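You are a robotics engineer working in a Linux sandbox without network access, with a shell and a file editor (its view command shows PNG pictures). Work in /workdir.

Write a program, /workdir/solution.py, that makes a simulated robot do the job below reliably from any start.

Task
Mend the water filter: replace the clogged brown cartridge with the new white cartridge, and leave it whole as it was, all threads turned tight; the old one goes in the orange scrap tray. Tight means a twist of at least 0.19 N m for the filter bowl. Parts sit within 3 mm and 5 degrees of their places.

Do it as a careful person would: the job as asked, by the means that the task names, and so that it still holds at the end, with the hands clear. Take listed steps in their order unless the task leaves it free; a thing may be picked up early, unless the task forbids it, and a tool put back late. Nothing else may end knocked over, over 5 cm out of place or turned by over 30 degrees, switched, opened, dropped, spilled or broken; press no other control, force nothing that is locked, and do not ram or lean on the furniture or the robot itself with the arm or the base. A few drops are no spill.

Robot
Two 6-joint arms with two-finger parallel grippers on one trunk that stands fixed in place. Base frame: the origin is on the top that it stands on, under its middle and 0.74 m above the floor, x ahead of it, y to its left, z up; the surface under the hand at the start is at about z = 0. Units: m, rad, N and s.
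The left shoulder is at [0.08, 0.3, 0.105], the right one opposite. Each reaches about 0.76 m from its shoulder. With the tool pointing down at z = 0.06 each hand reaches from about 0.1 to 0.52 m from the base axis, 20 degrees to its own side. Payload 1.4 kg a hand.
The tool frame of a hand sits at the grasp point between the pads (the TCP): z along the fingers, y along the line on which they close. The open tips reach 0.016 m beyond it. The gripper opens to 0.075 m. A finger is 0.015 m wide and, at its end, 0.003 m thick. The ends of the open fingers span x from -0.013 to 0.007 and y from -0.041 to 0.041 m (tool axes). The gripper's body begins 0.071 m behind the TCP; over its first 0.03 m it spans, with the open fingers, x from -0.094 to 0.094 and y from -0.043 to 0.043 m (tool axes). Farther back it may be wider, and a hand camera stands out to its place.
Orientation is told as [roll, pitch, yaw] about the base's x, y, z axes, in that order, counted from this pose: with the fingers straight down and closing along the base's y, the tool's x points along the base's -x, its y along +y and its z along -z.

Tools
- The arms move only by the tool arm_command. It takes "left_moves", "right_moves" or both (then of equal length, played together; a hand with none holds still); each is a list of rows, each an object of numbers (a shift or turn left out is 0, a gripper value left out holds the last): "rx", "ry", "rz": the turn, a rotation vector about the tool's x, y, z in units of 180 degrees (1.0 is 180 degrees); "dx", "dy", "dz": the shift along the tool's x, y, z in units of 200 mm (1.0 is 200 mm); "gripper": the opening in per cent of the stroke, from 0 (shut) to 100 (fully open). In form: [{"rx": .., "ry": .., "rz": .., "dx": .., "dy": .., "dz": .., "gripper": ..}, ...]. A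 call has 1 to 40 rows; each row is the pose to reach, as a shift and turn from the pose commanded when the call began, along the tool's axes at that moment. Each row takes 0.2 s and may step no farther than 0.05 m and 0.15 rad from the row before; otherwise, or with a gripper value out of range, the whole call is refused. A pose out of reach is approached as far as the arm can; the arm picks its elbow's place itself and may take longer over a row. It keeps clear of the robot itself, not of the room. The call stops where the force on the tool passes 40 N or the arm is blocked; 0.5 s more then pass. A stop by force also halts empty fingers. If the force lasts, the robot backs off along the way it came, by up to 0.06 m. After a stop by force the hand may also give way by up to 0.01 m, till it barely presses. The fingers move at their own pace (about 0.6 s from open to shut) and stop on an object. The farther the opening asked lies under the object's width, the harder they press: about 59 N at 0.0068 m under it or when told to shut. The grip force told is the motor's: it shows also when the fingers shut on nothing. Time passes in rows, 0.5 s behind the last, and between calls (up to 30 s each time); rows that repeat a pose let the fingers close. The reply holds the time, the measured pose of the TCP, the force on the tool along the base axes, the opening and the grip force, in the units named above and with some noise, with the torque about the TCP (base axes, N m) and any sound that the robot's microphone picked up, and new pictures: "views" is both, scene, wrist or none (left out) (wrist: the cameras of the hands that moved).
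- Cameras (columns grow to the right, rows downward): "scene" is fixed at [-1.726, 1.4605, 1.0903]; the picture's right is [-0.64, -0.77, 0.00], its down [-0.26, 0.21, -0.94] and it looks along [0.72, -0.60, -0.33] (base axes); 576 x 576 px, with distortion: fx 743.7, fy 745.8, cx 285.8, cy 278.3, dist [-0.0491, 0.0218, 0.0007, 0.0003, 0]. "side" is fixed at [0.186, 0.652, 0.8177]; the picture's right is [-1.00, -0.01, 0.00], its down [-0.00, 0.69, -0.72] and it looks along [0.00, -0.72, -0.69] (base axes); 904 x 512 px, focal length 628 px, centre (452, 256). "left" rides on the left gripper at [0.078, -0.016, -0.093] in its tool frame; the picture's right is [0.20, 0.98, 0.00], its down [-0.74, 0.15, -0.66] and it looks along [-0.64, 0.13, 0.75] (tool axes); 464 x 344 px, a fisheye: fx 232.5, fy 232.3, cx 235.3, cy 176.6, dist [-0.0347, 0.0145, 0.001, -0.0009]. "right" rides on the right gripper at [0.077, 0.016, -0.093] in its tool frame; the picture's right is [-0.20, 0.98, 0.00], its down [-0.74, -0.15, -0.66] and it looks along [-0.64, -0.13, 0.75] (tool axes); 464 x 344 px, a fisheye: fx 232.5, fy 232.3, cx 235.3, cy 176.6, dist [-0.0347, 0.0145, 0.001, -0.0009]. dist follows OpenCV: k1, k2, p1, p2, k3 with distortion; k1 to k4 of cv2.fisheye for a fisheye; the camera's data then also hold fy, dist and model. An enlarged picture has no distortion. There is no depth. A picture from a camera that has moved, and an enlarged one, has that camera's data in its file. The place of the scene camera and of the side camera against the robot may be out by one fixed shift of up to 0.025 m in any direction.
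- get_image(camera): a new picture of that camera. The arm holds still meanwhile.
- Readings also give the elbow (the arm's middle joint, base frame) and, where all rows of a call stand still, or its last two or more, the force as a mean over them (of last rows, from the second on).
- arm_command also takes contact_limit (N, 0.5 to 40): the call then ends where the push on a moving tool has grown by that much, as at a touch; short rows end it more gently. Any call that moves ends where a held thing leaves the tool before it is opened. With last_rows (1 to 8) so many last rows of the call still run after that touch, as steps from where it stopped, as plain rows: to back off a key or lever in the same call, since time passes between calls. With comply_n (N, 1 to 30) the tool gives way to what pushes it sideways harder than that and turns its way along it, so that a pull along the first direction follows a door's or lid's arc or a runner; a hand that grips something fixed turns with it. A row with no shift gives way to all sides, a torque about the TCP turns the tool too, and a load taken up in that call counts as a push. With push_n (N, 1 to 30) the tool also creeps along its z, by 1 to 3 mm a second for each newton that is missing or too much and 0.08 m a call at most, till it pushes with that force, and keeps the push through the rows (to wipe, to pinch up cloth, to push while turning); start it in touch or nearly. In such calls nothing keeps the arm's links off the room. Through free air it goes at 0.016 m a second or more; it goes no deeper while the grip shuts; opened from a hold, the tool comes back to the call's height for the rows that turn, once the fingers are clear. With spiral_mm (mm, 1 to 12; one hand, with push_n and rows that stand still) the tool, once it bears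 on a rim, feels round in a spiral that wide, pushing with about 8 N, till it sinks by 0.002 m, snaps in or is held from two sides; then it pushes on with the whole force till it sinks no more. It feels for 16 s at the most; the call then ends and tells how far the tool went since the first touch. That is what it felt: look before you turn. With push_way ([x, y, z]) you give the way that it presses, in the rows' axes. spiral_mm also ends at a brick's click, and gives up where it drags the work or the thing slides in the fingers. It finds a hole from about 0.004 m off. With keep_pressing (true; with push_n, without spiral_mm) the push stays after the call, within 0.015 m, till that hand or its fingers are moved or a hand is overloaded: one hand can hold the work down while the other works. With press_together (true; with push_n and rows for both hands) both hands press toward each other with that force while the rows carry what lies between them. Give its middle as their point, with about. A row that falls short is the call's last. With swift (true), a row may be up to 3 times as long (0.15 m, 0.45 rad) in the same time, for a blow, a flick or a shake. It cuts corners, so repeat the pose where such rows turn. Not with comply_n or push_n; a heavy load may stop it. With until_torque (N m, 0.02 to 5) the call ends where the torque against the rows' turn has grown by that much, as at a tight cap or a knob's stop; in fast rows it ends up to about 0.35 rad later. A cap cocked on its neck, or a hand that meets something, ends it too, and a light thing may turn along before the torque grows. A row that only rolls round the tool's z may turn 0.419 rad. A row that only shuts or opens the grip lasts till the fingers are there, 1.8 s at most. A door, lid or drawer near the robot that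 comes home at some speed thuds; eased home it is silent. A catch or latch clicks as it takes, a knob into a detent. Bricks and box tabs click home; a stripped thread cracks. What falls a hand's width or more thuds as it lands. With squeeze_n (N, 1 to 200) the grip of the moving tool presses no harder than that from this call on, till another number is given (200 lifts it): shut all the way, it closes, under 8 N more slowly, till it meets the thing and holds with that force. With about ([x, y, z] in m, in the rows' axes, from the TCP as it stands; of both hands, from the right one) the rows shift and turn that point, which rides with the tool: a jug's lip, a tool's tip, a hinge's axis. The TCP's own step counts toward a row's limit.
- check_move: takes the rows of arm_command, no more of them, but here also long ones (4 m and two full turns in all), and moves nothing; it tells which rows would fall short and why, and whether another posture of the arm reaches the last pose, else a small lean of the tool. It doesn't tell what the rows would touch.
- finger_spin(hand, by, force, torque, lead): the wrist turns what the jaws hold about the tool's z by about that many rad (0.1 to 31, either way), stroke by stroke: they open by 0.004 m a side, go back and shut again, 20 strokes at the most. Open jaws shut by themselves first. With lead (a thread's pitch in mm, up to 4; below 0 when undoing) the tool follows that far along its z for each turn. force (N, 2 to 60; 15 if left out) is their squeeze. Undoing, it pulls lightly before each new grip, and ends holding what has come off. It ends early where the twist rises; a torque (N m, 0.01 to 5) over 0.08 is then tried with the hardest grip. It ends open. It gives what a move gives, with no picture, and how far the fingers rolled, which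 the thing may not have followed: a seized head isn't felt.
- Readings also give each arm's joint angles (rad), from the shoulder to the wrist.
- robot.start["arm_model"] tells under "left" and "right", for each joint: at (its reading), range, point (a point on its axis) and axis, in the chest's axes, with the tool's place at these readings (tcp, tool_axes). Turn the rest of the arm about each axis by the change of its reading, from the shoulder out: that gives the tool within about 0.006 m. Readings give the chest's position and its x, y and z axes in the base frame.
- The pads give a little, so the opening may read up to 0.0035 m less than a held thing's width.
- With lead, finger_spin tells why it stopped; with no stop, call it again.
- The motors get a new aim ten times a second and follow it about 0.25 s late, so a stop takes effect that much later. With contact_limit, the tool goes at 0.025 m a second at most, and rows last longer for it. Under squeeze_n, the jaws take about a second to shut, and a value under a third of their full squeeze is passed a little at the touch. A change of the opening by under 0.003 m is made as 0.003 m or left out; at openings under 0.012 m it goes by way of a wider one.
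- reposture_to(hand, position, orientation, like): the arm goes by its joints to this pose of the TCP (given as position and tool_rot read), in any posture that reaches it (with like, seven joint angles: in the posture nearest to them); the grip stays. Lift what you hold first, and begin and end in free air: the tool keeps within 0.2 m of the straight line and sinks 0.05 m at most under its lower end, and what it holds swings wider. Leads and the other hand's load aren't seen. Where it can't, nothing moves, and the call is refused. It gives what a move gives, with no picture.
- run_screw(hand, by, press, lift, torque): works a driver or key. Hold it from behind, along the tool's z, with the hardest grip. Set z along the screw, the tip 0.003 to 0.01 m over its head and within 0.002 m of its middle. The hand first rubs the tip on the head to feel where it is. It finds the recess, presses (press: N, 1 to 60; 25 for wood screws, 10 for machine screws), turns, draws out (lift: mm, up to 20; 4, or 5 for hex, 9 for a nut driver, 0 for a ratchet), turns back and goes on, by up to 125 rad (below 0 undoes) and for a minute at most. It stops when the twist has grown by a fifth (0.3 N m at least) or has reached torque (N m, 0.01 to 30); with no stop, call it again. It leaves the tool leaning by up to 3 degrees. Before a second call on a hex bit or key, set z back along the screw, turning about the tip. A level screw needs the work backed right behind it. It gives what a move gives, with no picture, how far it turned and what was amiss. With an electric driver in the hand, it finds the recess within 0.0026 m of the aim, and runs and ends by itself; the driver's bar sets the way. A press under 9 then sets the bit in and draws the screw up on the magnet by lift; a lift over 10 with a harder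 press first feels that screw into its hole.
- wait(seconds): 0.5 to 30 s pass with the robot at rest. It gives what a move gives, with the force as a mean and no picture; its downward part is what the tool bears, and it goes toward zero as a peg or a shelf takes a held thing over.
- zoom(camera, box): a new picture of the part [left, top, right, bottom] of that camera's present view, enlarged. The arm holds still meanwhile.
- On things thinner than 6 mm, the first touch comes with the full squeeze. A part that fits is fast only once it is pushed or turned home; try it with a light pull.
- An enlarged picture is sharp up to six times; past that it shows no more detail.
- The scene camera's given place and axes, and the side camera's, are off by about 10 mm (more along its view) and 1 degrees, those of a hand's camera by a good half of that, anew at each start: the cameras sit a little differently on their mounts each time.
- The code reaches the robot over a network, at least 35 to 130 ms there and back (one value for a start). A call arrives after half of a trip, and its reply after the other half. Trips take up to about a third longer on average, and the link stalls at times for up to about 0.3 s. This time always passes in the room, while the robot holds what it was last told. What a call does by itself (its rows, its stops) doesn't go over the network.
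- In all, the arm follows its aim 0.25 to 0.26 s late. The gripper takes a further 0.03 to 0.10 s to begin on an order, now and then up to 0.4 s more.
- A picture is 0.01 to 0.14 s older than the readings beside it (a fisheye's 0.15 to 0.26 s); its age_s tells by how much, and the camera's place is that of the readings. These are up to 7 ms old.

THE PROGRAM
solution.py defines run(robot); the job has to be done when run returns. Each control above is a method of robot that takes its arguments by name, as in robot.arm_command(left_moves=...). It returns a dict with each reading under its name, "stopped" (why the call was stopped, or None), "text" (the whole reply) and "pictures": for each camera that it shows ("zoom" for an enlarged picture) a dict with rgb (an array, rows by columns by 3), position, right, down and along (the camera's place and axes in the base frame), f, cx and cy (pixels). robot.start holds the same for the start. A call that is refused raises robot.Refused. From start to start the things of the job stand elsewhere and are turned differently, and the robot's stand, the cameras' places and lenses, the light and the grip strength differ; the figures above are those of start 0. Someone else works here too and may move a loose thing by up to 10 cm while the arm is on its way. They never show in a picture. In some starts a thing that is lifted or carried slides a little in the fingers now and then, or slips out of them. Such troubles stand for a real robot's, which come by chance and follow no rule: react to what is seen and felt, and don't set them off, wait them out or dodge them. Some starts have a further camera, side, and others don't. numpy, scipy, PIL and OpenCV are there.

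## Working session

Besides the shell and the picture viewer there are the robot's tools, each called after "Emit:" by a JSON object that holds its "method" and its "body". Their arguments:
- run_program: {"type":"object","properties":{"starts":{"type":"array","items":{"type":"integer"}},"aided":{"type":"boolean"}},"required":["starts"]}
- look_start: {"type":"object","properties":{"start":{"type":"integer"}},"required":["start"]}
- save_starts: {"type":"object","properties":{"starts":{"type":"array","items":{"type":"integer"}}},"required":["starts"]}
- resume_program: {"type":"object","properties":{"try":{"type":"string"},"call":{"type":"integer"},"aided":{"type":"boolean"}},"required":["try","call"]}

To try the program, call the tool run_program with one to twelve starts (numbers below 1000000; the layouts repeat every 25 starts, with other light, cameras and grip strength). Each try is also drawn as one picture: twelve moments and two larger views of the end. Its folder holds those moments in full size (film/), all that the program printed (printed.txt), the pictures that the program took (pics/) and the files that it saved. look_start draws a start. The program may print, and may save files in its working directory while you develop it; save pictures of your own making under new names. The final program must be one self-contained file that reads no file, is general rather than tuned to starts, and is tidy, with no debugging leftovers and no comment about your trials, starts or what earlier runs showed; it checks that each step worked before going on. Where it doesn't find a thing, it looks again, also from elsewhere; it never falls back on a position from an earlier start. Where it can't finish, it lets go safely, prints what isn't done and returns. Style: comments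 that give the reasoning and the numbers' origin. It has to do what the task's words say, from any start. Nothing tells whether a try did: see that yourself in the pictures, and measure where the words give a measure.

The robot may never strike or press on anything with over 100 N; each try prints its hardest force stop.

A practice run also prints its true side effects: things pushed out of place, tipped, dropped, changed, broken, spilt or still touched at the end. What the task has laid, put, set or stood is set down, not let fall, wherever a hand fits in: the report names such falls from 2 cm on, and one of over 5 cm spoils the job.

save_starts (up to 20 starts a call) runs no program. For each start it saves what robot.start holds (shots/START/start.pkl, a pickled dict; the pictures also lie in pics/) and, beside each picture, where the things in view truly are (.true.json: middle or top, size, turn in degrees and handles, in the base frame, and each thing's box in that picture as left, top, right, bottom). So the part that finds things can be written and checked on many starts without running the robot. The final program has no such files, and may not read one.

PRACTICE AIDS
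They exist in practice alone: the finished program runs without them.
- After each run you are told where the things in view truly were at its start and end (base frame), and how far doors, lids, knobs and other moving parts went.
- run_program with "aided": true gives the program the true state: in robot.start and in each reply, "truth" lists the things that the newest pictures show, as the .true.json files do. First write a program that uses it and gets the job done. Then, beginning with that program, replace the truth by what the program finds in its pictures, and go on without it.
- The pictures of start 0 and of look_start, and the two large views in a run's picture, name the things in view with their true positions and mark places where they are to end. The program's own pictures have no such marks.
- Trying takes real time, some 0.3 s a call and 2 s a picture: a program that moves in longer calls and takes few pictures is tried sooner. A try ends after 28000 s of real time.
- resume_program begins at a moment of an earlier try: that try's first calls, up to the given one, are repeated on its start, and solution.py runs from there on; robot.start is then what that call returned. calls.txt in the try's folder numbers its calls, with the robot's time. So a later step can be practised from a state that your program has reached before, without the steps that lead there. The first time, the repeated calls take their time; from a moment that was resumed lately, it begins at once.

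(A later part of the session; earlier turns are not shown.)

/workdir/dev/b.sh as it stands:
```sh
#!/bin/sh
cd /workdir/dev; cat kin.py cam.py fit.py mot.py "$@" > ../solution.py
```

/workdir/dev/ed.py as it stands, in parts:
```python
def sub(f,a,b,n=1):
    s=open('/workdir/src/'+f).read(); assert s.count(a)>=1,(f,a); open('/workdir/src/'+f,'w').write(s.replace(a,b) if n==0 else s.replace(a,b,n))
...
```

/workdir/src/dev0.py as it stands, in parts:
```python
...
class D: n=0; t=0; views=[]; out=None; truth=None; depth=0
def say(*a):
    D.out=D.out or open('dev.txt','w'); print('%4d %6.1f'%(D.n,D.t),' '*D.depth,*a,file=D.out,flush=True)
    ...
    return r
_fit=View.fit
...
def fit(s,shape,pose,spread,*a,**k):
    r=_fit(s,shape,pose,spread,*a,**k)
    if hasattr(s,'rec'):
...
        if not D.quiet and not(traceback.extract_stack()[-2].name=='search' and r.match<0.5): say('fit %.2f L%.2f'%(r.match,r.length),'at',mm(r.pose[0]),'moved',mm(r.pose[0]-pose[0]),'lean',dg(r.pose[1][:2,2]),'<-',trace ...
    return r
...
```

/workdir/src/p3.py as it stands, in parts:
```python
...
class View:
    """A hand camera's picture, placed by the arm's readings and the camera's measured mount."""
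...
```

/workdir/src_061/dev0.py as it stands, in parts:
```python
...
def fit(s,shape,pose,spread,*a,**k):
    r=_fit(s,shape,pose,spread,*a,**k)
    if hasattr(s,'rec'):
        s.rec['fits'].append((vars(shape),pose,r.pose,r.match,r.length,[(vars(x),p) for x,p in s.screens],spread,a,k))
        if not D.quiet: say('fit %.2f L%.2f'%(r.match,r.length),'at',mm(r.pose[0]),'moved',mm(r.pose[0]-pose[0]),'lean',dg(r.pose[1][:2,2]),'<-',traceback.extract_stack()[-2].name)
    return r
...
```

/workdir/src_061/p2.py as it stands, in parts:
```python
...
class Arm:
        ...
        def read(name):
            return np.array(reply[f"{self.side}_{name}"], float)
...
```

Emit:
{"method": "run_program", "body": {"starts": [405,406,407,408], "aided": true}}

```text
start 405: the program crashed; ended at 1041 s after 746 calls; force stops 0; side effects: wf sediment on the floor; picture: runs/066_start405/film.png
truly, at the start (base frame, m): white cartridge middle [0.018, 0.125, 0.016], turned -115.0 degrees; mesh screen middle [0.165, 0.13, 0.076], turned -90.0 degrees; resin cartridge middle [0.165, 0.13, 0.093], turned -90.0 degrees; mesh screen middle [0.165, 0.13, 0.111], turned -90.0 degrees; carbon cartridge middle [0.165, 0.13, 0.128], turned -90.0 degrees; top strainer middle [0.165, 0.13, 0.146], turned -90.0 degrees; filter bowl middle [0.165, 0.13, 0.107], turned -90.0 degrees; clogged brown cartridge middle [0.165, 0.13, 0.058], turned -90.0 degrees; orange scrap tray top [0.17, -0.08, 0.004], turned -75.0 degrees; filter leaflet middle [0.409, 0.033, 0.133], turned -101.0 degrees; orange scrap tray middle [0.17, -0.08, 0.014], turned -75.0 degrees
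truly, at the end (base frame, m): white cartridge middle [0.47, 2.6, -0.714], turned 112.0 degrees; mesh screen middle [0.165, 0.13, 0.076], turned -90.0 degrees; resin cartridge middle [0.434, -0.336, 0.016], turned -136.0 degrees; mesh screen middle [0.434, -0.336, 0.034], turned -136.0 degrees; carbon cartridge middle [0.434, -0.336, 0.051], turned -135.0 degrees; top strainer middle [0.434, -0.336, 0.069], turned -135.0 degrees; filter bowl middle [0.259, -0.298, 0.073], turned 174.0 degrees; clogged brown cartridge middle [0.165, 0.13, 0.058], turned -90.0 degrees; orange scrap tray top [0.17, -0.08, 0.004], turned -75.0 degrees
Trying again: dropped on purpose.
Trying again: the white cartridge is nowhere to be seen.
Trying again: the white cartridge is nowhere to be seen.
Not done, since the white cartridge is nowhere to be seen: the filter lacks the white cartridge, resin cartridge, upper mesh, carbon cartridge, strainer, bowl; the brown cartridge isn't in the tray.
Traceback (most recent call last):
  File "solution.py", line 2100, in run
    finally: pickle.dump(D.views,open('views.pkl','wb')); say('END real %.0f cpu %.0f'%(time.time()-t0,time.process_time()))
             ~~~~~~~~~~~^^^^^^^^^^^^^^^^^^^^^^^^^^^^^^^^
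_pickle.PicklingError: Can't pickle <class '<run_path>.Shape'>: import of module '<run_path>' failed

start 406: the program crashed; ended at 416 s after 258 calls; force stops 0; side effects: none; picture: runs/066_start406/film.png
truly, at the start (base frame, m): white cartridge middle [0.07, -0.084, 0.016], turned 20.0 degrees; mesh screen middle [0.165, 0.03, 0.076], turned -90.0 degrees; resin cartridge middle [0.165, 0.03, 0.093], turned -90.0 degrees; mesh screen middle [0.165, 0.03, 0.111], turned -90.0 degrees; carbon cartridge middle [0.165, 0.03, 0.128], turned -90.0 degrees; top strainer middle [0.165, 0.03, 0.146], turned -90.0 degrees; filter bowl middle [0.165, 0.03, 0.107], turned -90.0 degrees; clogged brown cartridge middle [0.165, 0.03, 0.058], turned -90.0 degrees; orange scrap tray top [0.249, -0.182, 0.004], turned 90.0 degrees; orange scrap tray middle [0.249, -0.182, 0.014], turned 90.0 degrees; filter leaflet middle [0.503, -0.001, 0.133], turned -94.0 degrees
truly, at the end (base frame, m): white cartridge middle [0.07, -0.084, 0.016], turned 20.0 degrees; mesh screen middle [0.164, 0.029, 0.076], turned -90.0 degrees; resin cartridge middle [0.164, 0.029, 0.093], turned -88.0 degrees; mesh screen middle [0.164, 0.029, 0.111], turned -88.0 degrees; carbon cartridge middle [0.164, 0.029, 0.128], turned -83.0 degrees; top strainer middle [0.164, 0.029, 0.146], turned -83.0 degrees; filter bowl middle [0.576, 0.488, 0.034], turned -137.0 degrees; clogged brown cartridge middle [0.164, 0.029, 0.058], turned -90.0 degrees; orange scrap tray top [0.249, -0.182, 0.004], turned 90.0 degrees; orange scrap tray middle [0.249, -0.182, 0.014], turned 90.0 degrees
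Trying again: dropped on purpose.
Trying again: neither hand gets at the fallen bowl.
Trying again: neither hand gets at the fallen bowl.
Not done, since neither hand gets at the fallen bowl: the filter lacks the white cartridge, bowl; the brown cartridge isn't in the tray.
Traceback (most recent call last):
  File "solution.py", line 2100, in run
    finally: pickle.dump(D.views,open('views.pkl','wb')); say('END real %.0f cpu %.0f'%(time.time()-t0,time.process_time()))
             ~~~~~~~~~~~^^^^^^^^^^^^^^^^^^^^^^^^^^^^^^^^
_pickle.PicklingError: Can't pickle <class '<run_path>.Shape'>: import of module '<run_path>' failed

start 407: the program crashed; ended at 1521 s after 1007 calls; force stops 0; side effects: wf sediment on the floor; picture: runs/066_start407/film.png
truly, at the start (base frame, m): white cartridge middle [0.03, -0.14, 0.016], turned -74.0 degrees; mesh screen middle [0.165, -0.07, 0.076], turned -90.0 degrees; resin cartridge middle [0.165, -0.07, 0.093], turned -90.0 degrees; mesh screen middle [0.165, -0.07, 0.111], turned -90.0 degrees; carbon cartridge middle [0.165, -0.07, 0.128], turned -90.0 degrees; top strainer middle [0.165, -0.07, 0.146], turned -90.0 degrees; filter bowl middle [0.165, -0.07, 0.107], turned -90.0 degrees; clogged brown cartridge middle [0.165, -0.07, 0.058], turned -90.0 degrees; orange scrap tray top [0.222, -0.35, 0.004], turned -62.0 degrees; orange scrap tray middle [0.222, -0.35, 0.014], turned -62.0 degrees; filter leaflet middle [0.432, -0.135, 0.133], turned -89.0 degrees
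truly, at the end (base frame, m): white cartridge middle [0.593, 0.486, -0.723], turned -145.0 degrees; mesh screen middle [0.165, -0.071, 0.076], turned -90.0 degrees; resin cartridge middle [0.436, 0.276, 0.016], turned -53.0 degrees; mesh screen middle [0.436, 0.276, 0.034], turned -53.0 degrees; carbon cartridge middle [0.436, 0.275, 0.051], turned -52.0 degrees; top strainer middle [0.436, 0.275, 0.069], turned -52.0 degrees; filter bowl middle [0.284, 0.227, 0.073], turned 75.0 degrees; clogged brown cartridge middle [0.165, -0.071, 0.058], turned -90.0 degrees; orange scrap tray top [0.222, -0.35, 0.004], turned -62.0 degrees; orange scrap tray middle [0.222, -0.35, 0.014], turned -62.0 degrees; filter leaflet middle [0.432, -0.135, 0.133], turned -89.0 degrees
Trying again: dropped on purpose.
Planning anew: the white cartridge stands 0.028 m from where it was seen.
Trying again: dropped on purpose.
Planning anew: the white cartridge stands 0.029 m from where it was seen.
Planning anew: the white cartridge was lost from sight.
Planning anew: the white cartridge isn't in sight.
Planning anew: the white cartridge lies 78 degrees off the way it was seen.
Planning anew: the white cartridge isn't in sight.
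Trying again: the white cartridge is nowhere to be seen.
Trying again: the white cartridge is nowhere to be seen.
Trying again: the white cartridge is nowhere to be seen.
Not done, since the white cartridge is nowhere to be seen: the filter lacks the white cartridge, resin cartridge, upper mesh, carbon cartridge, strainer, bowl; the brown cartridge isn't in the tray.
Traceback (most recent call last):
  File "solution.py", line 2100, in run
    finally: pickle.dump(D.views,open('views.pkl','wb')); say('END real %.0f cpu %.0f'%(time.time()-t0,time.process_time()))
             ~~~~~~~~~~~^^^^^^^^^^^^^^^^^^^^^^^^^^^^^^^^
_pickle.PicklingError: Can't pickle <class '<run_path>.Shape'>: import of module '<run_path>' failed

start 408: the program crashed; ended at 737 s after 461 calls; force stops 0; side effects: none; picture: runs/066_start408/film.png
truly, at the start (base frame, m): white cartridge middle [0.151, -0.113, 0.016], turned -131.0 degrees; mesh screen middle [0.165, 0.13, 0.076], turned -90.0 degrees; resin cartridge middle [0.165, 0.13, 0.093], turned -90.0 degrees; mesh screen middle [0.165, 0.13, 0.111], turned -90.0 degrees; carbon cartridge middle [0.165, 0.13, 0.128], turned -90.0 degrees; top strainer middle [0.165, 0.13, 0.146], turned -90.0 degrees; filter bowl middle [0.165, 0.13, 0.107], turned -90.0 degrees; clogged brown cartridge middle [0.165, 0.13, 0.058], turned -90.0 degrees; orange scrap tray top [0.282, -0.196, 0.004], turned -75.0 degrees; filter leaflet middle [0.463, 0.232, 0.133], turned -85.0 degrees; orange scrap tray middle [0.282, -0.196, 0.014], turned -75.0 degrees
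truly, at the end (base frame, m): white cartridge middle [0.151, -0.113, 0.016], turned -131.0 degrees; mesh screen middle [0.166, 0.13, 0.076], turned -88.0 degrees; resin cartridge middle [0.166, 0.131, 0.093], turned -87.0 degrees; mesh screen middle [0.166, 0.131, 0.111], turned -87.0 degrees; carbon cartridge middle [0.166, 0.131, 0.128], turned -86.0 degrees; top strainer middle [0.166, 0.131, 0.146], turned -86.0 degrees; filter bowl middle [0.576, -0.186, 0.034], turned 1.0 degrees; clogged brown cartridge middle [0.166, 0.13, 0.058], turned -88.0 degrees; orange scrap tray top [0.282, -0.196, 0.004], turned -75.0 degrees; filter leaflet middle [0.463, 0.232, 0.133], turned -85.0 degrees; orange scrap tray middle [0.282, -0.196, 0.014], turned -75.0 degrees
Trying again: dropped on purpose.
Trying again: the bowl is nowhere to be seen.
Trying again: the bowl is nowhere to be seen.
Not done, since the bowl is nowhere to be seen: the filter lacks the white cartridge, bowl; the brown cartridge isn't in the tray.
Traceback (most recent call last):
  File "solution.py", line 2100, in run
    finally: pickle.dump(D.views,open('views.pkl','wb')); say('END real %.0f cpu %.0f'%(time.time()-t0,time.process_time()))
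             ~~~~~~~~~~~^^^^^^^^^^^^^^^^^^^^^^^^^^^^^^^^
_pickle.PicklingError: Can't pickle <class '<run_path>.Shape'>: import of module '<run_path>' failed
```

```bash
cd /workdir && cat > /tmp/e1.py <<'E'
exec(open('dev/ed.py').read())
sub('dev0.py',"s.rec['fits'].append((vars(shape),pose,r.pose,r.match,r.length,[(vars(x),p) for x,p in s.screens],spread,a,k))","s.rec['fits'].append((flat(shape),pose,r.pose,r.match,r.length,[(flat(x),p) for x,p in s.screens],spread,a,k))")
sub('dev0.py',"_fit=View.fit\n","_fit=View.fit\ndef flat(x): return dict(vars(x.shape),lie=(x.p,x.R)) if isinstance(x,Laid) else vars(x)\n")
sub('dev0.py',"""        if not D.quiet: say('fit""","""        if not D.quiet and not(traceback.extract_stack()[-2].name=='search' and r.match<0.5): say('fit""")
E
python3 /tmp/e1.py; cat dev/v.py; grep -nE "TIP|TRUTH|TODO|TROUBLE|> (tumble|examine|set_aside|seek)|STEP" runs/066_start407/dev.txt | cut -c1-250
```

```text
# v.py run n1 n2 ... : overlays of the fits in these pictures
exec(open('/workdir/dev/off.py').read()); use('p1','p2','p3','p4','p5')
def load(run):
    return pickle.load(open(glob.glob(f'/workdir/runs/{run}*/views.pkl')[0],'rb'))
class FA: pass
def mkview(r):
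    a=FA(); a.gap=r['gap']; a.camera=r['camera']; a.given_camera=r['given']; a.table_tint=r['tint']; return View(a,r['pic'])
if __name__=='__main__':
    R={r['n']:r for r in load(sys.argv[1])}; ims=[]; k=float(__import__('os').environ.get('K',1.4))
    for n in sys.argv[2:]:
        n,_,w=n.partition(':'); r=R[min(R,key=lambda m:abs(m-int(n)))]; v=mkview(r); im=up(v.rgb,k); F=r['fits']
        if w: F=[F[int(i)] for i in w.split(',') if i!='x']
        for i,f in enumerate(F):
            v.screens=[(Shape(**s),p) for s,p in f[5]]; dots(im,v.outline(Shape(**f[0]),f[2],np.zeros(3),.003)[0],k,[(255,255,0),(255,0,255),(0,255,255),(255,0,0)][i%4],10)
        cv2.putText(im,'%d %s'%(r['n'],' '.join('%.2f'%f[3] for f in F)),(5,20),0,.6,(0,255,0),2); ims.append(im)
    sheet(ims,3 if len(ims)>4 else 2)
19:  41   84.9  STEP ['bas+bro+low+res+upp+car+str+bow', 'whi'] [None, None]
278: 241  344.8  STEP ['bas+bro+low+res+upp+car+str+bow', 'whi'] [None, None]
354: 272  371.1  STEP ['bas+bro+low+res+upp+car+str', 'whi'] ['bow', None]
355: 272  371.1  TODO ['whi', 'bow']
357: 274  380.2  TIP 76 at [266.0 444.0 75.9]
361: 281  389.0  TRUTH tray(222 -350 14 t0) whit(30 -140 16 t0) bowl(291 424 34 t90 y-137) brow(165 -70 58 t0) mesh(165 -70 76 t0) resi(165 -70 93 t0) mesh(165 -70 111 t0) carb(164 -71 128 t0) top (164 -71 146 t0)
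368: 284  392.3  > seek bowl
383: 324  454.9   > examine bowl bowl tip90  
385: 327  465.1  STEP ['bas+bro+low+res+upp+car+str', 'whi', 'bow'] [None, None]
386: 327  465.1  > tumble bowl tip90
431: 357  488.4  STEP ['bas+bro+low+res+upp+car+str', 'whi'] ['bow', None]
432: 357  488.4  > set_aside left
462: 378  509.5  STEP ['bas+bro+low+res+upp+car+str', 'whi', 'bow'] [None, None]
501: 400  531.5  STEP ['bas+bro+low', 'whi', 'bow'] ['res+upp+car+str', None]
502: 400  531.5  > set_aside left
534: 423  555.6  STEP ['bas+bro+low', 'whi', 'bow', 'res+upp+car+str'] [None, None]
541: 429  566.6   ! TROUBLE the white cartridge stands 0.028 m from where it was seen
543: 429  566.6  STEP ['bas+bro+low', 'whi', 'bow', 'res+upp+car+str'] [None, None]
578: 449  582.5  STEP ['bas+bro+low', 'bow', 'res+upp+car+str'] [None, 'whi']
580: 452  595.0  TIP 87 at [238.0 -592.0 78.8]
584: 459  603.8  TRUTH tray(222 -350 14 t0) whit(283 -546 16 t180) resi(436 276 16 t0) mesh(436 276 34 t0) carb(436 275 51 t0) brow(165 -71 58 t0) top (436 275 69 t0) bowl(284 227 73 t0 y75) mesh(165 -71 76 t0)
591: 462  607.1  > seek white cartridge
607: 504  673.2   > examine white cartridge white cartridge tip180  
609: 507  691.8  STEP ['bas+bro+low', 'bow', 'res+upp+car+str', 'whi'] [None, None]
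610: 507  691.8  > tumble white cartridge tip161
647: 527  712.5  STEP ['bas+bro+low', 'bow', 'res+upp+car+str'] [None, 'whi']
648: 527  712.5  > set_aside right
679: 550  742.8   ! TROUBLE the white cartridge stands 0.029 m from where it was seen
681: 550  742.8  STEP ['bas+bro+low', 'bow', 'res+upp+car+str', 'whi'] [None, None]
682: 550  742.8  > tumble white cartridge tip161
699: 558  759.6    ! TROUBLE the white cartridge was lost from sight
700: 558  759.6   ! TROUBLE the white cartridge was lost from sight
702: 558  759.6  STEP ['bas+bro+low', 'bow', 'res+upp+car+str', 'whi'] [None, None]
703: 558  759.6  > tumble white cartridge tip161
726: 562  762.1   ! TROUBLE the white cartridge isn't in sight
728: 562  762.1  > seek white cartridge tip161
743: 602  829.6   > examine white cartridge tip161 white cartridge tip180  
745: 605  852.5  STEP ['bas+bro+low', 'bow', 'res+upp+car+str', 'whi'] [None, None]
746: 605  852.5  > tumble white cartridge tip180
777: 623  881.4  STEP ['bas+bro+low', 'bow', 'res+upp+car+str'] ['whi', None]
778: 623  881.4  > set_aside left
832: 650  913.9   ! TROUBLE the white cartridge lies 78 degrees off the way it was seen
834: 650  913.9  STEP ['bas+bro+low', 'bow', 'res+upp+car+str', 'whi'] [None, None]
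835: 650  913.9  > tumble white cartridge tip90
856: 654  921.6   ! TROUBLE the white cartridge isn't in sight
858: 654  921.6  > seek white cartridge tip90
889: 740 1054.3   > examine white cartridge tip90 white cartridge tip90  
891: 743 1078.2   ! TROUBLE the white cartridge is nowhere to be seen
893: 743 1078.2  > seek white cartridge tip90
924: 829 1210.1   > examine white cartridge tip90 white cartridge tip90  
926: 832 1233.2   ! TROUBLE the white cartridge is nowhere to be seen
928: 832 1233.2  > seek white cartridge tip90
959: 918 1365.1   > examine white cartridge tip90 white cartridge tip90  
961: 921 1389.9   ! TROUBLE the white cartridge is nowhere to be seen
963: 921 1389.9  > seek white cartridge tip90
978: 961 1454.2   > examine white cartridge tip90 white cartridge tip161  
995:1007 1521.3   > examine white cartridge tip90 white cartridge tip90  
996:1007 1521.3   ! TROUBLE the white cartridge is nowhere to be seen
```

```bash
cd /workdir; ls; md5sum final_061.py solution.py; wc -l src/p?.py final_061.py; cat d.sh b.sh; ls runs | tail -20
```

```text
b.sh
d.sh
dev
final_061.py
pics
resume.txt
runs
shots
solution.py
src
src_030
src_031
src_035
src_036
src_041
src_043
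src_050
src_051
src_055
src_061
start0
summ.py
cb4e3bc8f7e8b5bc44a1490bece0f164  final_061.py
b9f0fd421fac717ec423930e080f54cc  solution.py
   170 src/p1.py
   332 src/p2.py
   241 src/p3.py
   206 src/p4.py
   114 src/p5.py
   140 src/p6.py
   323 src/p7.py
   479 src/p8.py
  1861 final_061.py
  3866 total
#!/bin/sh
cd /workdir; ./b.sh p1.py p2.py p3.py p4.py p5.py p6.py p7.py p8.py dev0.py "$@"; python3 -c "import solution"
#!/bin/sh
cd /workdir/src; cat "$@" > ../solution.py
063_start374
063_start376
064_start378
064_start379
064_start381
064_start382
064_start383
064_start385
064_start387
064_start389
064_start391
064_start394
064_start399
064_start401
065_start403
065_start404
066_start405
066_start406
066_start407
066_start408
```

```bash
cd /workdir; cp final_061.py solution.py; cat src/p7.py
```

```text
# ----------------------------------------------------------------- the job

class Moved(Trouble):
    """A thing isn't where the plan had it, so the plan is made anew."""


SQUEEZE = 30  # N, for carrying and for the knob, round which the fingers then slip before 1.1 N m
# Over the thread's last 30 degrees the twist rises to about 0.33 N m, then the bowl meets its seat.
# 0.19 N m is asked, and the arm's friction adds up to 0.15 to the reading.
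TIGHT = 0.42

MAX_STEPS = 80  # the job takes 17 to 21 if all goes well
MAX_FAILURES, MAX_REPLANS = 5, 8  # in a row

# Where each hand looks from: (turn of the arm toward the middle, roll of the hand, reach).
FIRST_LOOKS = [(0, 100), (55, 100), (55, -100), (0, -100), (-55, -100), (-55, 100)]
FURTHER_LOOKS = [(-28, 70, 0.32), (28, 70, 0.32), (80, 40), (80, -100), (28, -70, 0.32), (-28, -70, 0.32), (-70, 0)]


class Job:
    """Keeps track of where every part is, and picks each step from that. So a failed step can be taken up again."""

    def __init__(self, robot):
        self.robot, self.room = robot, fixtures()
        self.arms = [Arm(robot, side, self.room) for side in ("left", "right")]
        self.arms[0].other, self.arms[1].other = self.arms[::-1]
        self.filter, self.tray, self.leaflet = Pile(CLOGGED), Tray(), Leaflet()
        self.piles = [self.filter, Pile([WHITE])]  # all that stands; a held pile is with its arm
        self.filter.loose, self.screwed = 0.0, True
        self.places = None  # where the table is bare
        self.room_to_press = 1.8 * ENOUGH  # with less, the white cartridge is moved into the open first
        self.astray, self.vanished = set(), []  # things that have to be looked for, and parts that weren't found
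        self.replans = self.failures = 0  # how often the present step has been planned anew, and has failed
        self.drift = np.zeros(3)  # how far the readings stray from the true arc in a stroke on the knob

    # ------------------------------------------------------------ seeing

    def place(self, thing, pose):
        thing.pose = pose
        self.room[thing] = thing.body()
        self.astray.discard(thing)
        if thing is self.filter:
            self.room["wall"] = wall_behind(pose, self.leaflet.pose)

    def forget(self, pile):
        self.piles.remove(pile)
        self.astray.discard(pile)
        del self.room[pile]

    def mislay(self, pile, over):
        """Notes that a pile has fallen from about that point."""
        self.piles.append(pile)
        self.place(pile, (over * [1, 1, 0], LEVEL))
        self.astray.add(pile)

    def pile_of(self, part):
        return next((pile for pile in self.piles if part in pile.parts), None)

    def look(self, arm, at=None):
        picture = self.robot.get_image(camera=arm.side)["pictures"][arm.side]
        if arm.camera is arm.given_camera:
            measure_mount(arm, picture)
        view = View(arm, picture)
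        arm.pose = view.tool
        view.screens = [(pile.shape(), pile.pose) for pile in self.piles if at and pile not in {at} | self.astray]
        return view

    def survey(self):
        """Lifts both hands over everything, measures the cameras' mounts and finds the things."""
        for arm in self.arms:
            measure_mount(arm, self.robot.start["pictures"][arm.side])
        if play({arm: rise(arm) for arm in self.arms}):
            raise Trouble("a hand was stopped as it rose")
        self.room["unseen"] = unseen(self.arms[0].foot)
        views, missing = [], [self.leaflet, self.tray, *self.piles]
        for looks in (FIRST_LOOKS, FURTHER_LOOKS):
            for arm in self.arms:
                views += self.tour(arm, looks)
                learn_table(arm, [view for view in views if view.arm is arm])
            for thing in missing:
                thing.pose = place_in(views, thing)[0]
            missing = [thing for thing in missing if not thing.pose]
            if not missing:
                break
        if missing or any(arm.camera is arm.given_camera for arm in self.arms):
            raise Trouble(f"the {missing[0].name} wasn't found" if missing else "a camera doesn't show its fingers")
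        del self.room["unseen"]
        self.places = bare_table(views)
        for thing in (self.leaflet, self.tray, *self.piles):
            self.place(thing, thing.pose)

    def tour(self, arm, looks):
        for look in looks:
            try:
                arm.travel(arm.look_pose(*look))
            except Blocked:
                continue
            yield self.look(arm)
        self.rest(arm)

    def seek(self, thing):
        """Looks from high up, with each hand that is free to roll, for a thing that has been moved or has fallen."""
        views, cells = [], norm(GRID - thing.pose[0], axis=-1) < 0.4
        for known in (self.tray, *self.piles):
            if known not in self.astray and not known.tip:  # parts that fell together may lie together
                cells &= known.body()(GRID + 0.01 * UP) > 0.018
        for looks in (FIRST_LOOKS, FURTHER_LOOKS):
            for arm in self.arms:
                if not arm.other.held:
                    self.rest(arm.other)
                if not arm.held or arm.held.parts == [LOWER_MESH]:
                    views += self.tour(arm, looks)
            guesses = [thing] if thing is self.tray else postures(thing.parts)
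            found, pose, _ = max(((guess, *place_in(views, guess, cells)) for guess in guesses), key=lambda f: f[2])
            if pose:
                if thing is self.tray:
                    return self.place(thing, pose)
                if self.examine(thing, found, pose, cells):
                    return
                cells &= norm(GRID - pose[0], axis=-1) > 0.04
        if thing.parts != [BROWN]:
            raise Trouble(f"the {thing.name} is nowhere to be seen")
        # Its colour hides it in the tray. Wherever it is, the filter can be mended without it.
        self.forget(thing)
        self.vanished += thing.parts

    def examine(self, pile, found, pose, cells):
        """Checks from close by what was found of a pile, and how it has landed. Notes it and returns True if it is there.

        Where no hand gets a look in, only a pile that stands is worth a try.
        """
        found.pose = pose
        self.room[pile] = found.body()
        try:
            arm, goal = vantage(self.arms, pose[0])
            arm.travel(goal)
            view, near = self.look(arm, pile), cells & (norm(GRID - pose[0], axis=-1) < 0.08)
            sights = [(sight.match, guess, levelled(view, sight.pose))
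                      for guess in postures(pile.parts) for _, sight in search(view, guess, near)]
        except Blocked:
            sights = [] if found.tip else [(0, found, pose)]
        if sights:
            _, found, pose = max(sights, key=lambda sight: sight[0])
            self.forget(pile)
            self.piles.append(found)
            self.place(found, pose)
            if found.parts != pile.parts:
                self.mislay(Pile(part for part in pile.parts if part not in found.parts), pose[0])
        return bool(sights)

    def find(self, arm, thing, leeway=0.025):
        """The first close look at a thing: its pose as this arm's readings have it here.

        The plan holds if the thing is within the leeway. That grows with each new plan,
        since the two arms may disagree for good, by up to 0.05.
        """
        view = self.look(arm, thing)
        if arm.held:
            self.measure_load(view)
        sight = first_sight(view, thing)
        if sight.match < thing.least_match:
            found = search(view, thing, norm(GRID - thing.pose[0], axis=-1) < 0.16)
            if not found and thing is self.filter:  # it is bolted down, so it takes another view
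                raise Trouble("the filter can't be made out")
            if not found:
                self.astray.add(thing)
                raise Moved(f"the {thing.name} isn't in sight")
            sight = found[0][1]
        planned = thing.pose
        self.place(thing, levelled(view, sight.pose))
        moved, turned = norm(thing.pose[0] - planned[0]), norm(rotvec(thing.pose[1] @ planned[1].T))
        if moved > leeway + 0.01 * self.replans:
            raise Moved(f"the {thing.name} stands {moved:.3f} m from where it was seen")
        if turned * np.sin(thing.tip) > (7 + 3 * self.replans) * DEG:
            raise Moved(f"the {thing.name} lies {turned / DEG:.0f} degrees off the way it was seen")
        return sight.pose

    def follow(self, view, thing, seen):
        """A thing's pose after a short move, in which the readings drift by a few mm."""
        for scale in (1, 3):
            sight = view.fit(thing.shape(), seen, scale * likely(0.003, 0.012), thing.pivot)
            if sight.match > thing.least_match - 0.07:
                return sight.pose
        raise Moved(f"the {thing.name} was lost from sight")

    def measure_load(self, view, needed=True):
        """Updates how the load sits in the hand, as it may slide. The pads keep it in the middle and square."""
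        held = view.arm.held
        pinch = (PINCH - held.pose[0]) @ held.pose[1]

        def fit(parts, slid, spread, swivel):
            up, shape = held.level(parts[0]) - slid, (held if parts == held.parts else Pile(parts)).shape()
            return view.fit(shape, compose(view.tool, raised(held.pose, up)),
                            likely([spread, 0.0007, spread], [0.015, swivel, 0.015], view.tool[1]), pinch - up * UP)

        near, wider = fit(held.parts, 0, 0.0015, 0.02), fit(held.parts, 0, 0.006, 0.12)
        guesses = [(wider if wider.match > near.match + 0.06 else near, held.parts, 0)]
        if guesses[0][0].match < 0.6:  # a true fit mostly gives more, a false one under 0.45
            for slid in np.arange(0.012, held.top - pinch[2], 0.011):
                guesses.append((fit(held.parts, slid, 0.006, 0.2), held.parts, slid))
                if held.parts == UPPER_PARTS and slid > 0.02:  # the pads have left the mesh, so the resin may be gone
                    guesses.append((fit(UPPER_PARTS[2:], slid, 0.006, 0.2), UPPER_PARTS[2:], slid))
        sight, parts, _ = max(guesses, key=lambda guess: guess[0].match - 0.1 * (guess[2] > 0))
        if sight.match < 0.48:
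            if needed:
                raise Trouble(f"the {held.name} can't be made out in the hand")
            return
        fallen = held.parts[:-len(parts)]
        held.parts, held.pose = list(parts), compose(inverse(view.tool), sight.pose)
        view.screens.append((held.screen(), sight.pose))
        if fallen:
            self.mislay(Pile(fallen), sight.pose[0])
            raise Moved(f"the {fallen[0].name} has slipped out")

    # ---------------------------------------------------------- deciding

    def next_parts(self):
        """What to take next, or None when all is in place."""
        old, new, mesh = self.pile_of(BROWN), self.pile_of(WHITE), self.pile_of(LOWER_MESH)
        first = next((part for part in (BOWL, RESIN) if old and part in old.parts), None)
        if not first and mesh is not new:
            room = max(self.prospect(arm, [LOWER_MESH], PRESS) for arm in self.pressers())
            first = WHITE if room < self.room_to_press else None  # to where the mesh can be pressed on
        first = first or (BROWN if old else LOWER_MESH if mesh is not new else self.wanted())
        return first and self.pile_of(first).parts[self.pile_of(first).parts.index(first):]

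    def wanted(self):
        return next((part for part in MENDED if part not in self.filter.parts), None)

    def pressers(self):
        """The arms that had best press the mesh on: they get at it, and the other can scrap what hangs on it."""
        pile = self.pile_of(LOWER_MESH)
        parts = [part for part in pile.parts if part in (BROWN, LOWER_MESH)]
        able = [arm for arm in self.arms
                if BROWN not in parts or self.prospect(arm.other, [BROWN], FROM_BELOW) > ENOUGH]
        near = [arm for arm in able if access(arm, pile, pile.foot_of(parts[0]), parts, holds(parts)[0])[0] > ENOUGH]
        return near or able or self.arms

    def destination(self, parts):
        """Where parts belong just now; None means anywhere on the table."""
        if BROWN in parts:
            return self.tray if len(parts) == 1 else HANDS if len(parts) == 2 else None
        if parts == [LOWER_MESH]:
            return None if self.pile_of(WHITE).tip else self.pile_of(WHITE)
        due = parts[0] is self.wanted() and parts != [WHITE] and BROWN not in self.filter.parts
        return self.filter if due else None

    def prospect(self, arm, parts, hold):
        """The clearance with which an arm with this hold can bring parts to where they belong."""
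        target = self.destination(parts)
        if hold.tilt != STRAIGHT and (target is HANDS or parts == [LOWER_MESH]):
            return -1.0
        if target is HANDS:
            return min(self.prospect(arm.other, [BROWN], FROM_BELOW), self.prospect(arm, [LOWER_MESH], PRESS))
        return access(arm, target, seat_on(target, parts), parts, hold)[0] if target else AMPLE

    def free_place(self, arm, parts, hold):
        """A place on the table for parts, out of the way, from which they can go on. Returns it with a yaw."""
        places = self.places * [1, 1, 0]
        bodies = [body for key, body in self.room.items() if key != "table"] + [hand.base for hand in self.arms]
        space = np.min([self.places[:, 2]] + [body(places + 0.005 * UP) for body in bodies], 0)
        # The hands come at each thing from their arms' side.
        lanes = [rod(hand.foot, thing.pose[0], 0)(places) for hand in self.arms for thing in (self.tray, *self.piles)]
        merit = 2 * space.clip(0, 0.08) + np.min(lanes, 0).clip(0, 0.15) - 0.1 * norm(places - [0.25, 0, 0], axis=1)
        merit += space.clip(0.08, 0.12)
        usable = (space > Pile(parts).reach + 0.022) & (norm(places - arm.foot, axis=1) < 0.6)
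        if parts == [WHITE]:  # it stays there to have the mesh pressed on
            onward = [(hand, WHITE.height, [LOWER_MESH], PRESS) for hand in self.pressers()]
        else:
            onward = [(hand, 0, parts, way) for hand in self.arms for way in holds(parts)
                      if self.destination(parts) and self.prospect(hand, parts, way) > ENOUGH]
        best, choice = ENOUGH / 2, None
        for place in places[usable][np.argsort(-merit[usable])]:
            clear, yaw = access(arm, "place", place, parts, hold)
            if onward and clear > best:
                clear = min(clear, max(access(hand, "place", place + z * UP, *how)[0] for hand, z, *how in onward))
            if clear > best:
                best, choice = clear, (place, yaw)
            if best > AMPLE - 0.005:
                break
        if not choice:
            raise Trouble(f"there is no free place for the {parts[0].name}")
        return choice

    def step(self):
        """Does the next thing. Returns True once the filter is whole and tight."""
        loaded = sorted((arm for arm in self.arms if arm.held), key=lambda arm: BROWN not in arm.held.parts)
        if loaded:
            return self.deliver(loaded[0])
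        for pile in sorted(self.piles, key=lambda pile: pile.name):
            if pile.tip:
                return self.tumble(pile)
        parts = self.next_parts()
        if not parts:
            self.tighten()
            return True
        return self.unscrew() if self.screwed else self.fetch(parts)

    def fetch(self, parts):
        """Takes parts with an arm that can also deliver them, or else with one that can bring them nearer."""
        pile, choices = self.pile_of(parts[0]), []
        for arm in self.arms:
            for rank, hold in enumerate(holds(parts)):
                clear, yaw = access(arm, pile, pile.foot_of(parts[0]), parts, hold)
                if clear > -ENOUGH / 2:
                    both = min(clear, self.prospect(arm, parts, hold))
                    choices.append(((both > ENOUGH, (both if both > ENOUGH else clear) - 0.002 * rank), arm, hold, yaw))
        if not choices:
            raise Trouble(f"neither hand gets at the {parts[0].name}")
        self.take(pile, parts, *max(choices, key=lambda choice: choice[0])[1:])

    def deliver(self, arm):
        parts, hold = arm.held.parts, arm.hold
        target = self.destination(parts)
        regrip = (self.failures > 1 or arm.slide() > 0.015 or hold.tilt < 0) and target is not self.tray
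        if not target or regrip or arm.held.tip or self.prospect(arm, parts, hold) < ENOUGH / 2:
            return self.set_aside(arm)
        if target is HANDS:
            return self.pull_apart(arm)
        yaw = access(arm, target, seat_on(target, parts), parts, hold)[1]
        return self.scrap(arm, yaw) if target is self.tray else self.stack(arm, target, yaw)
```

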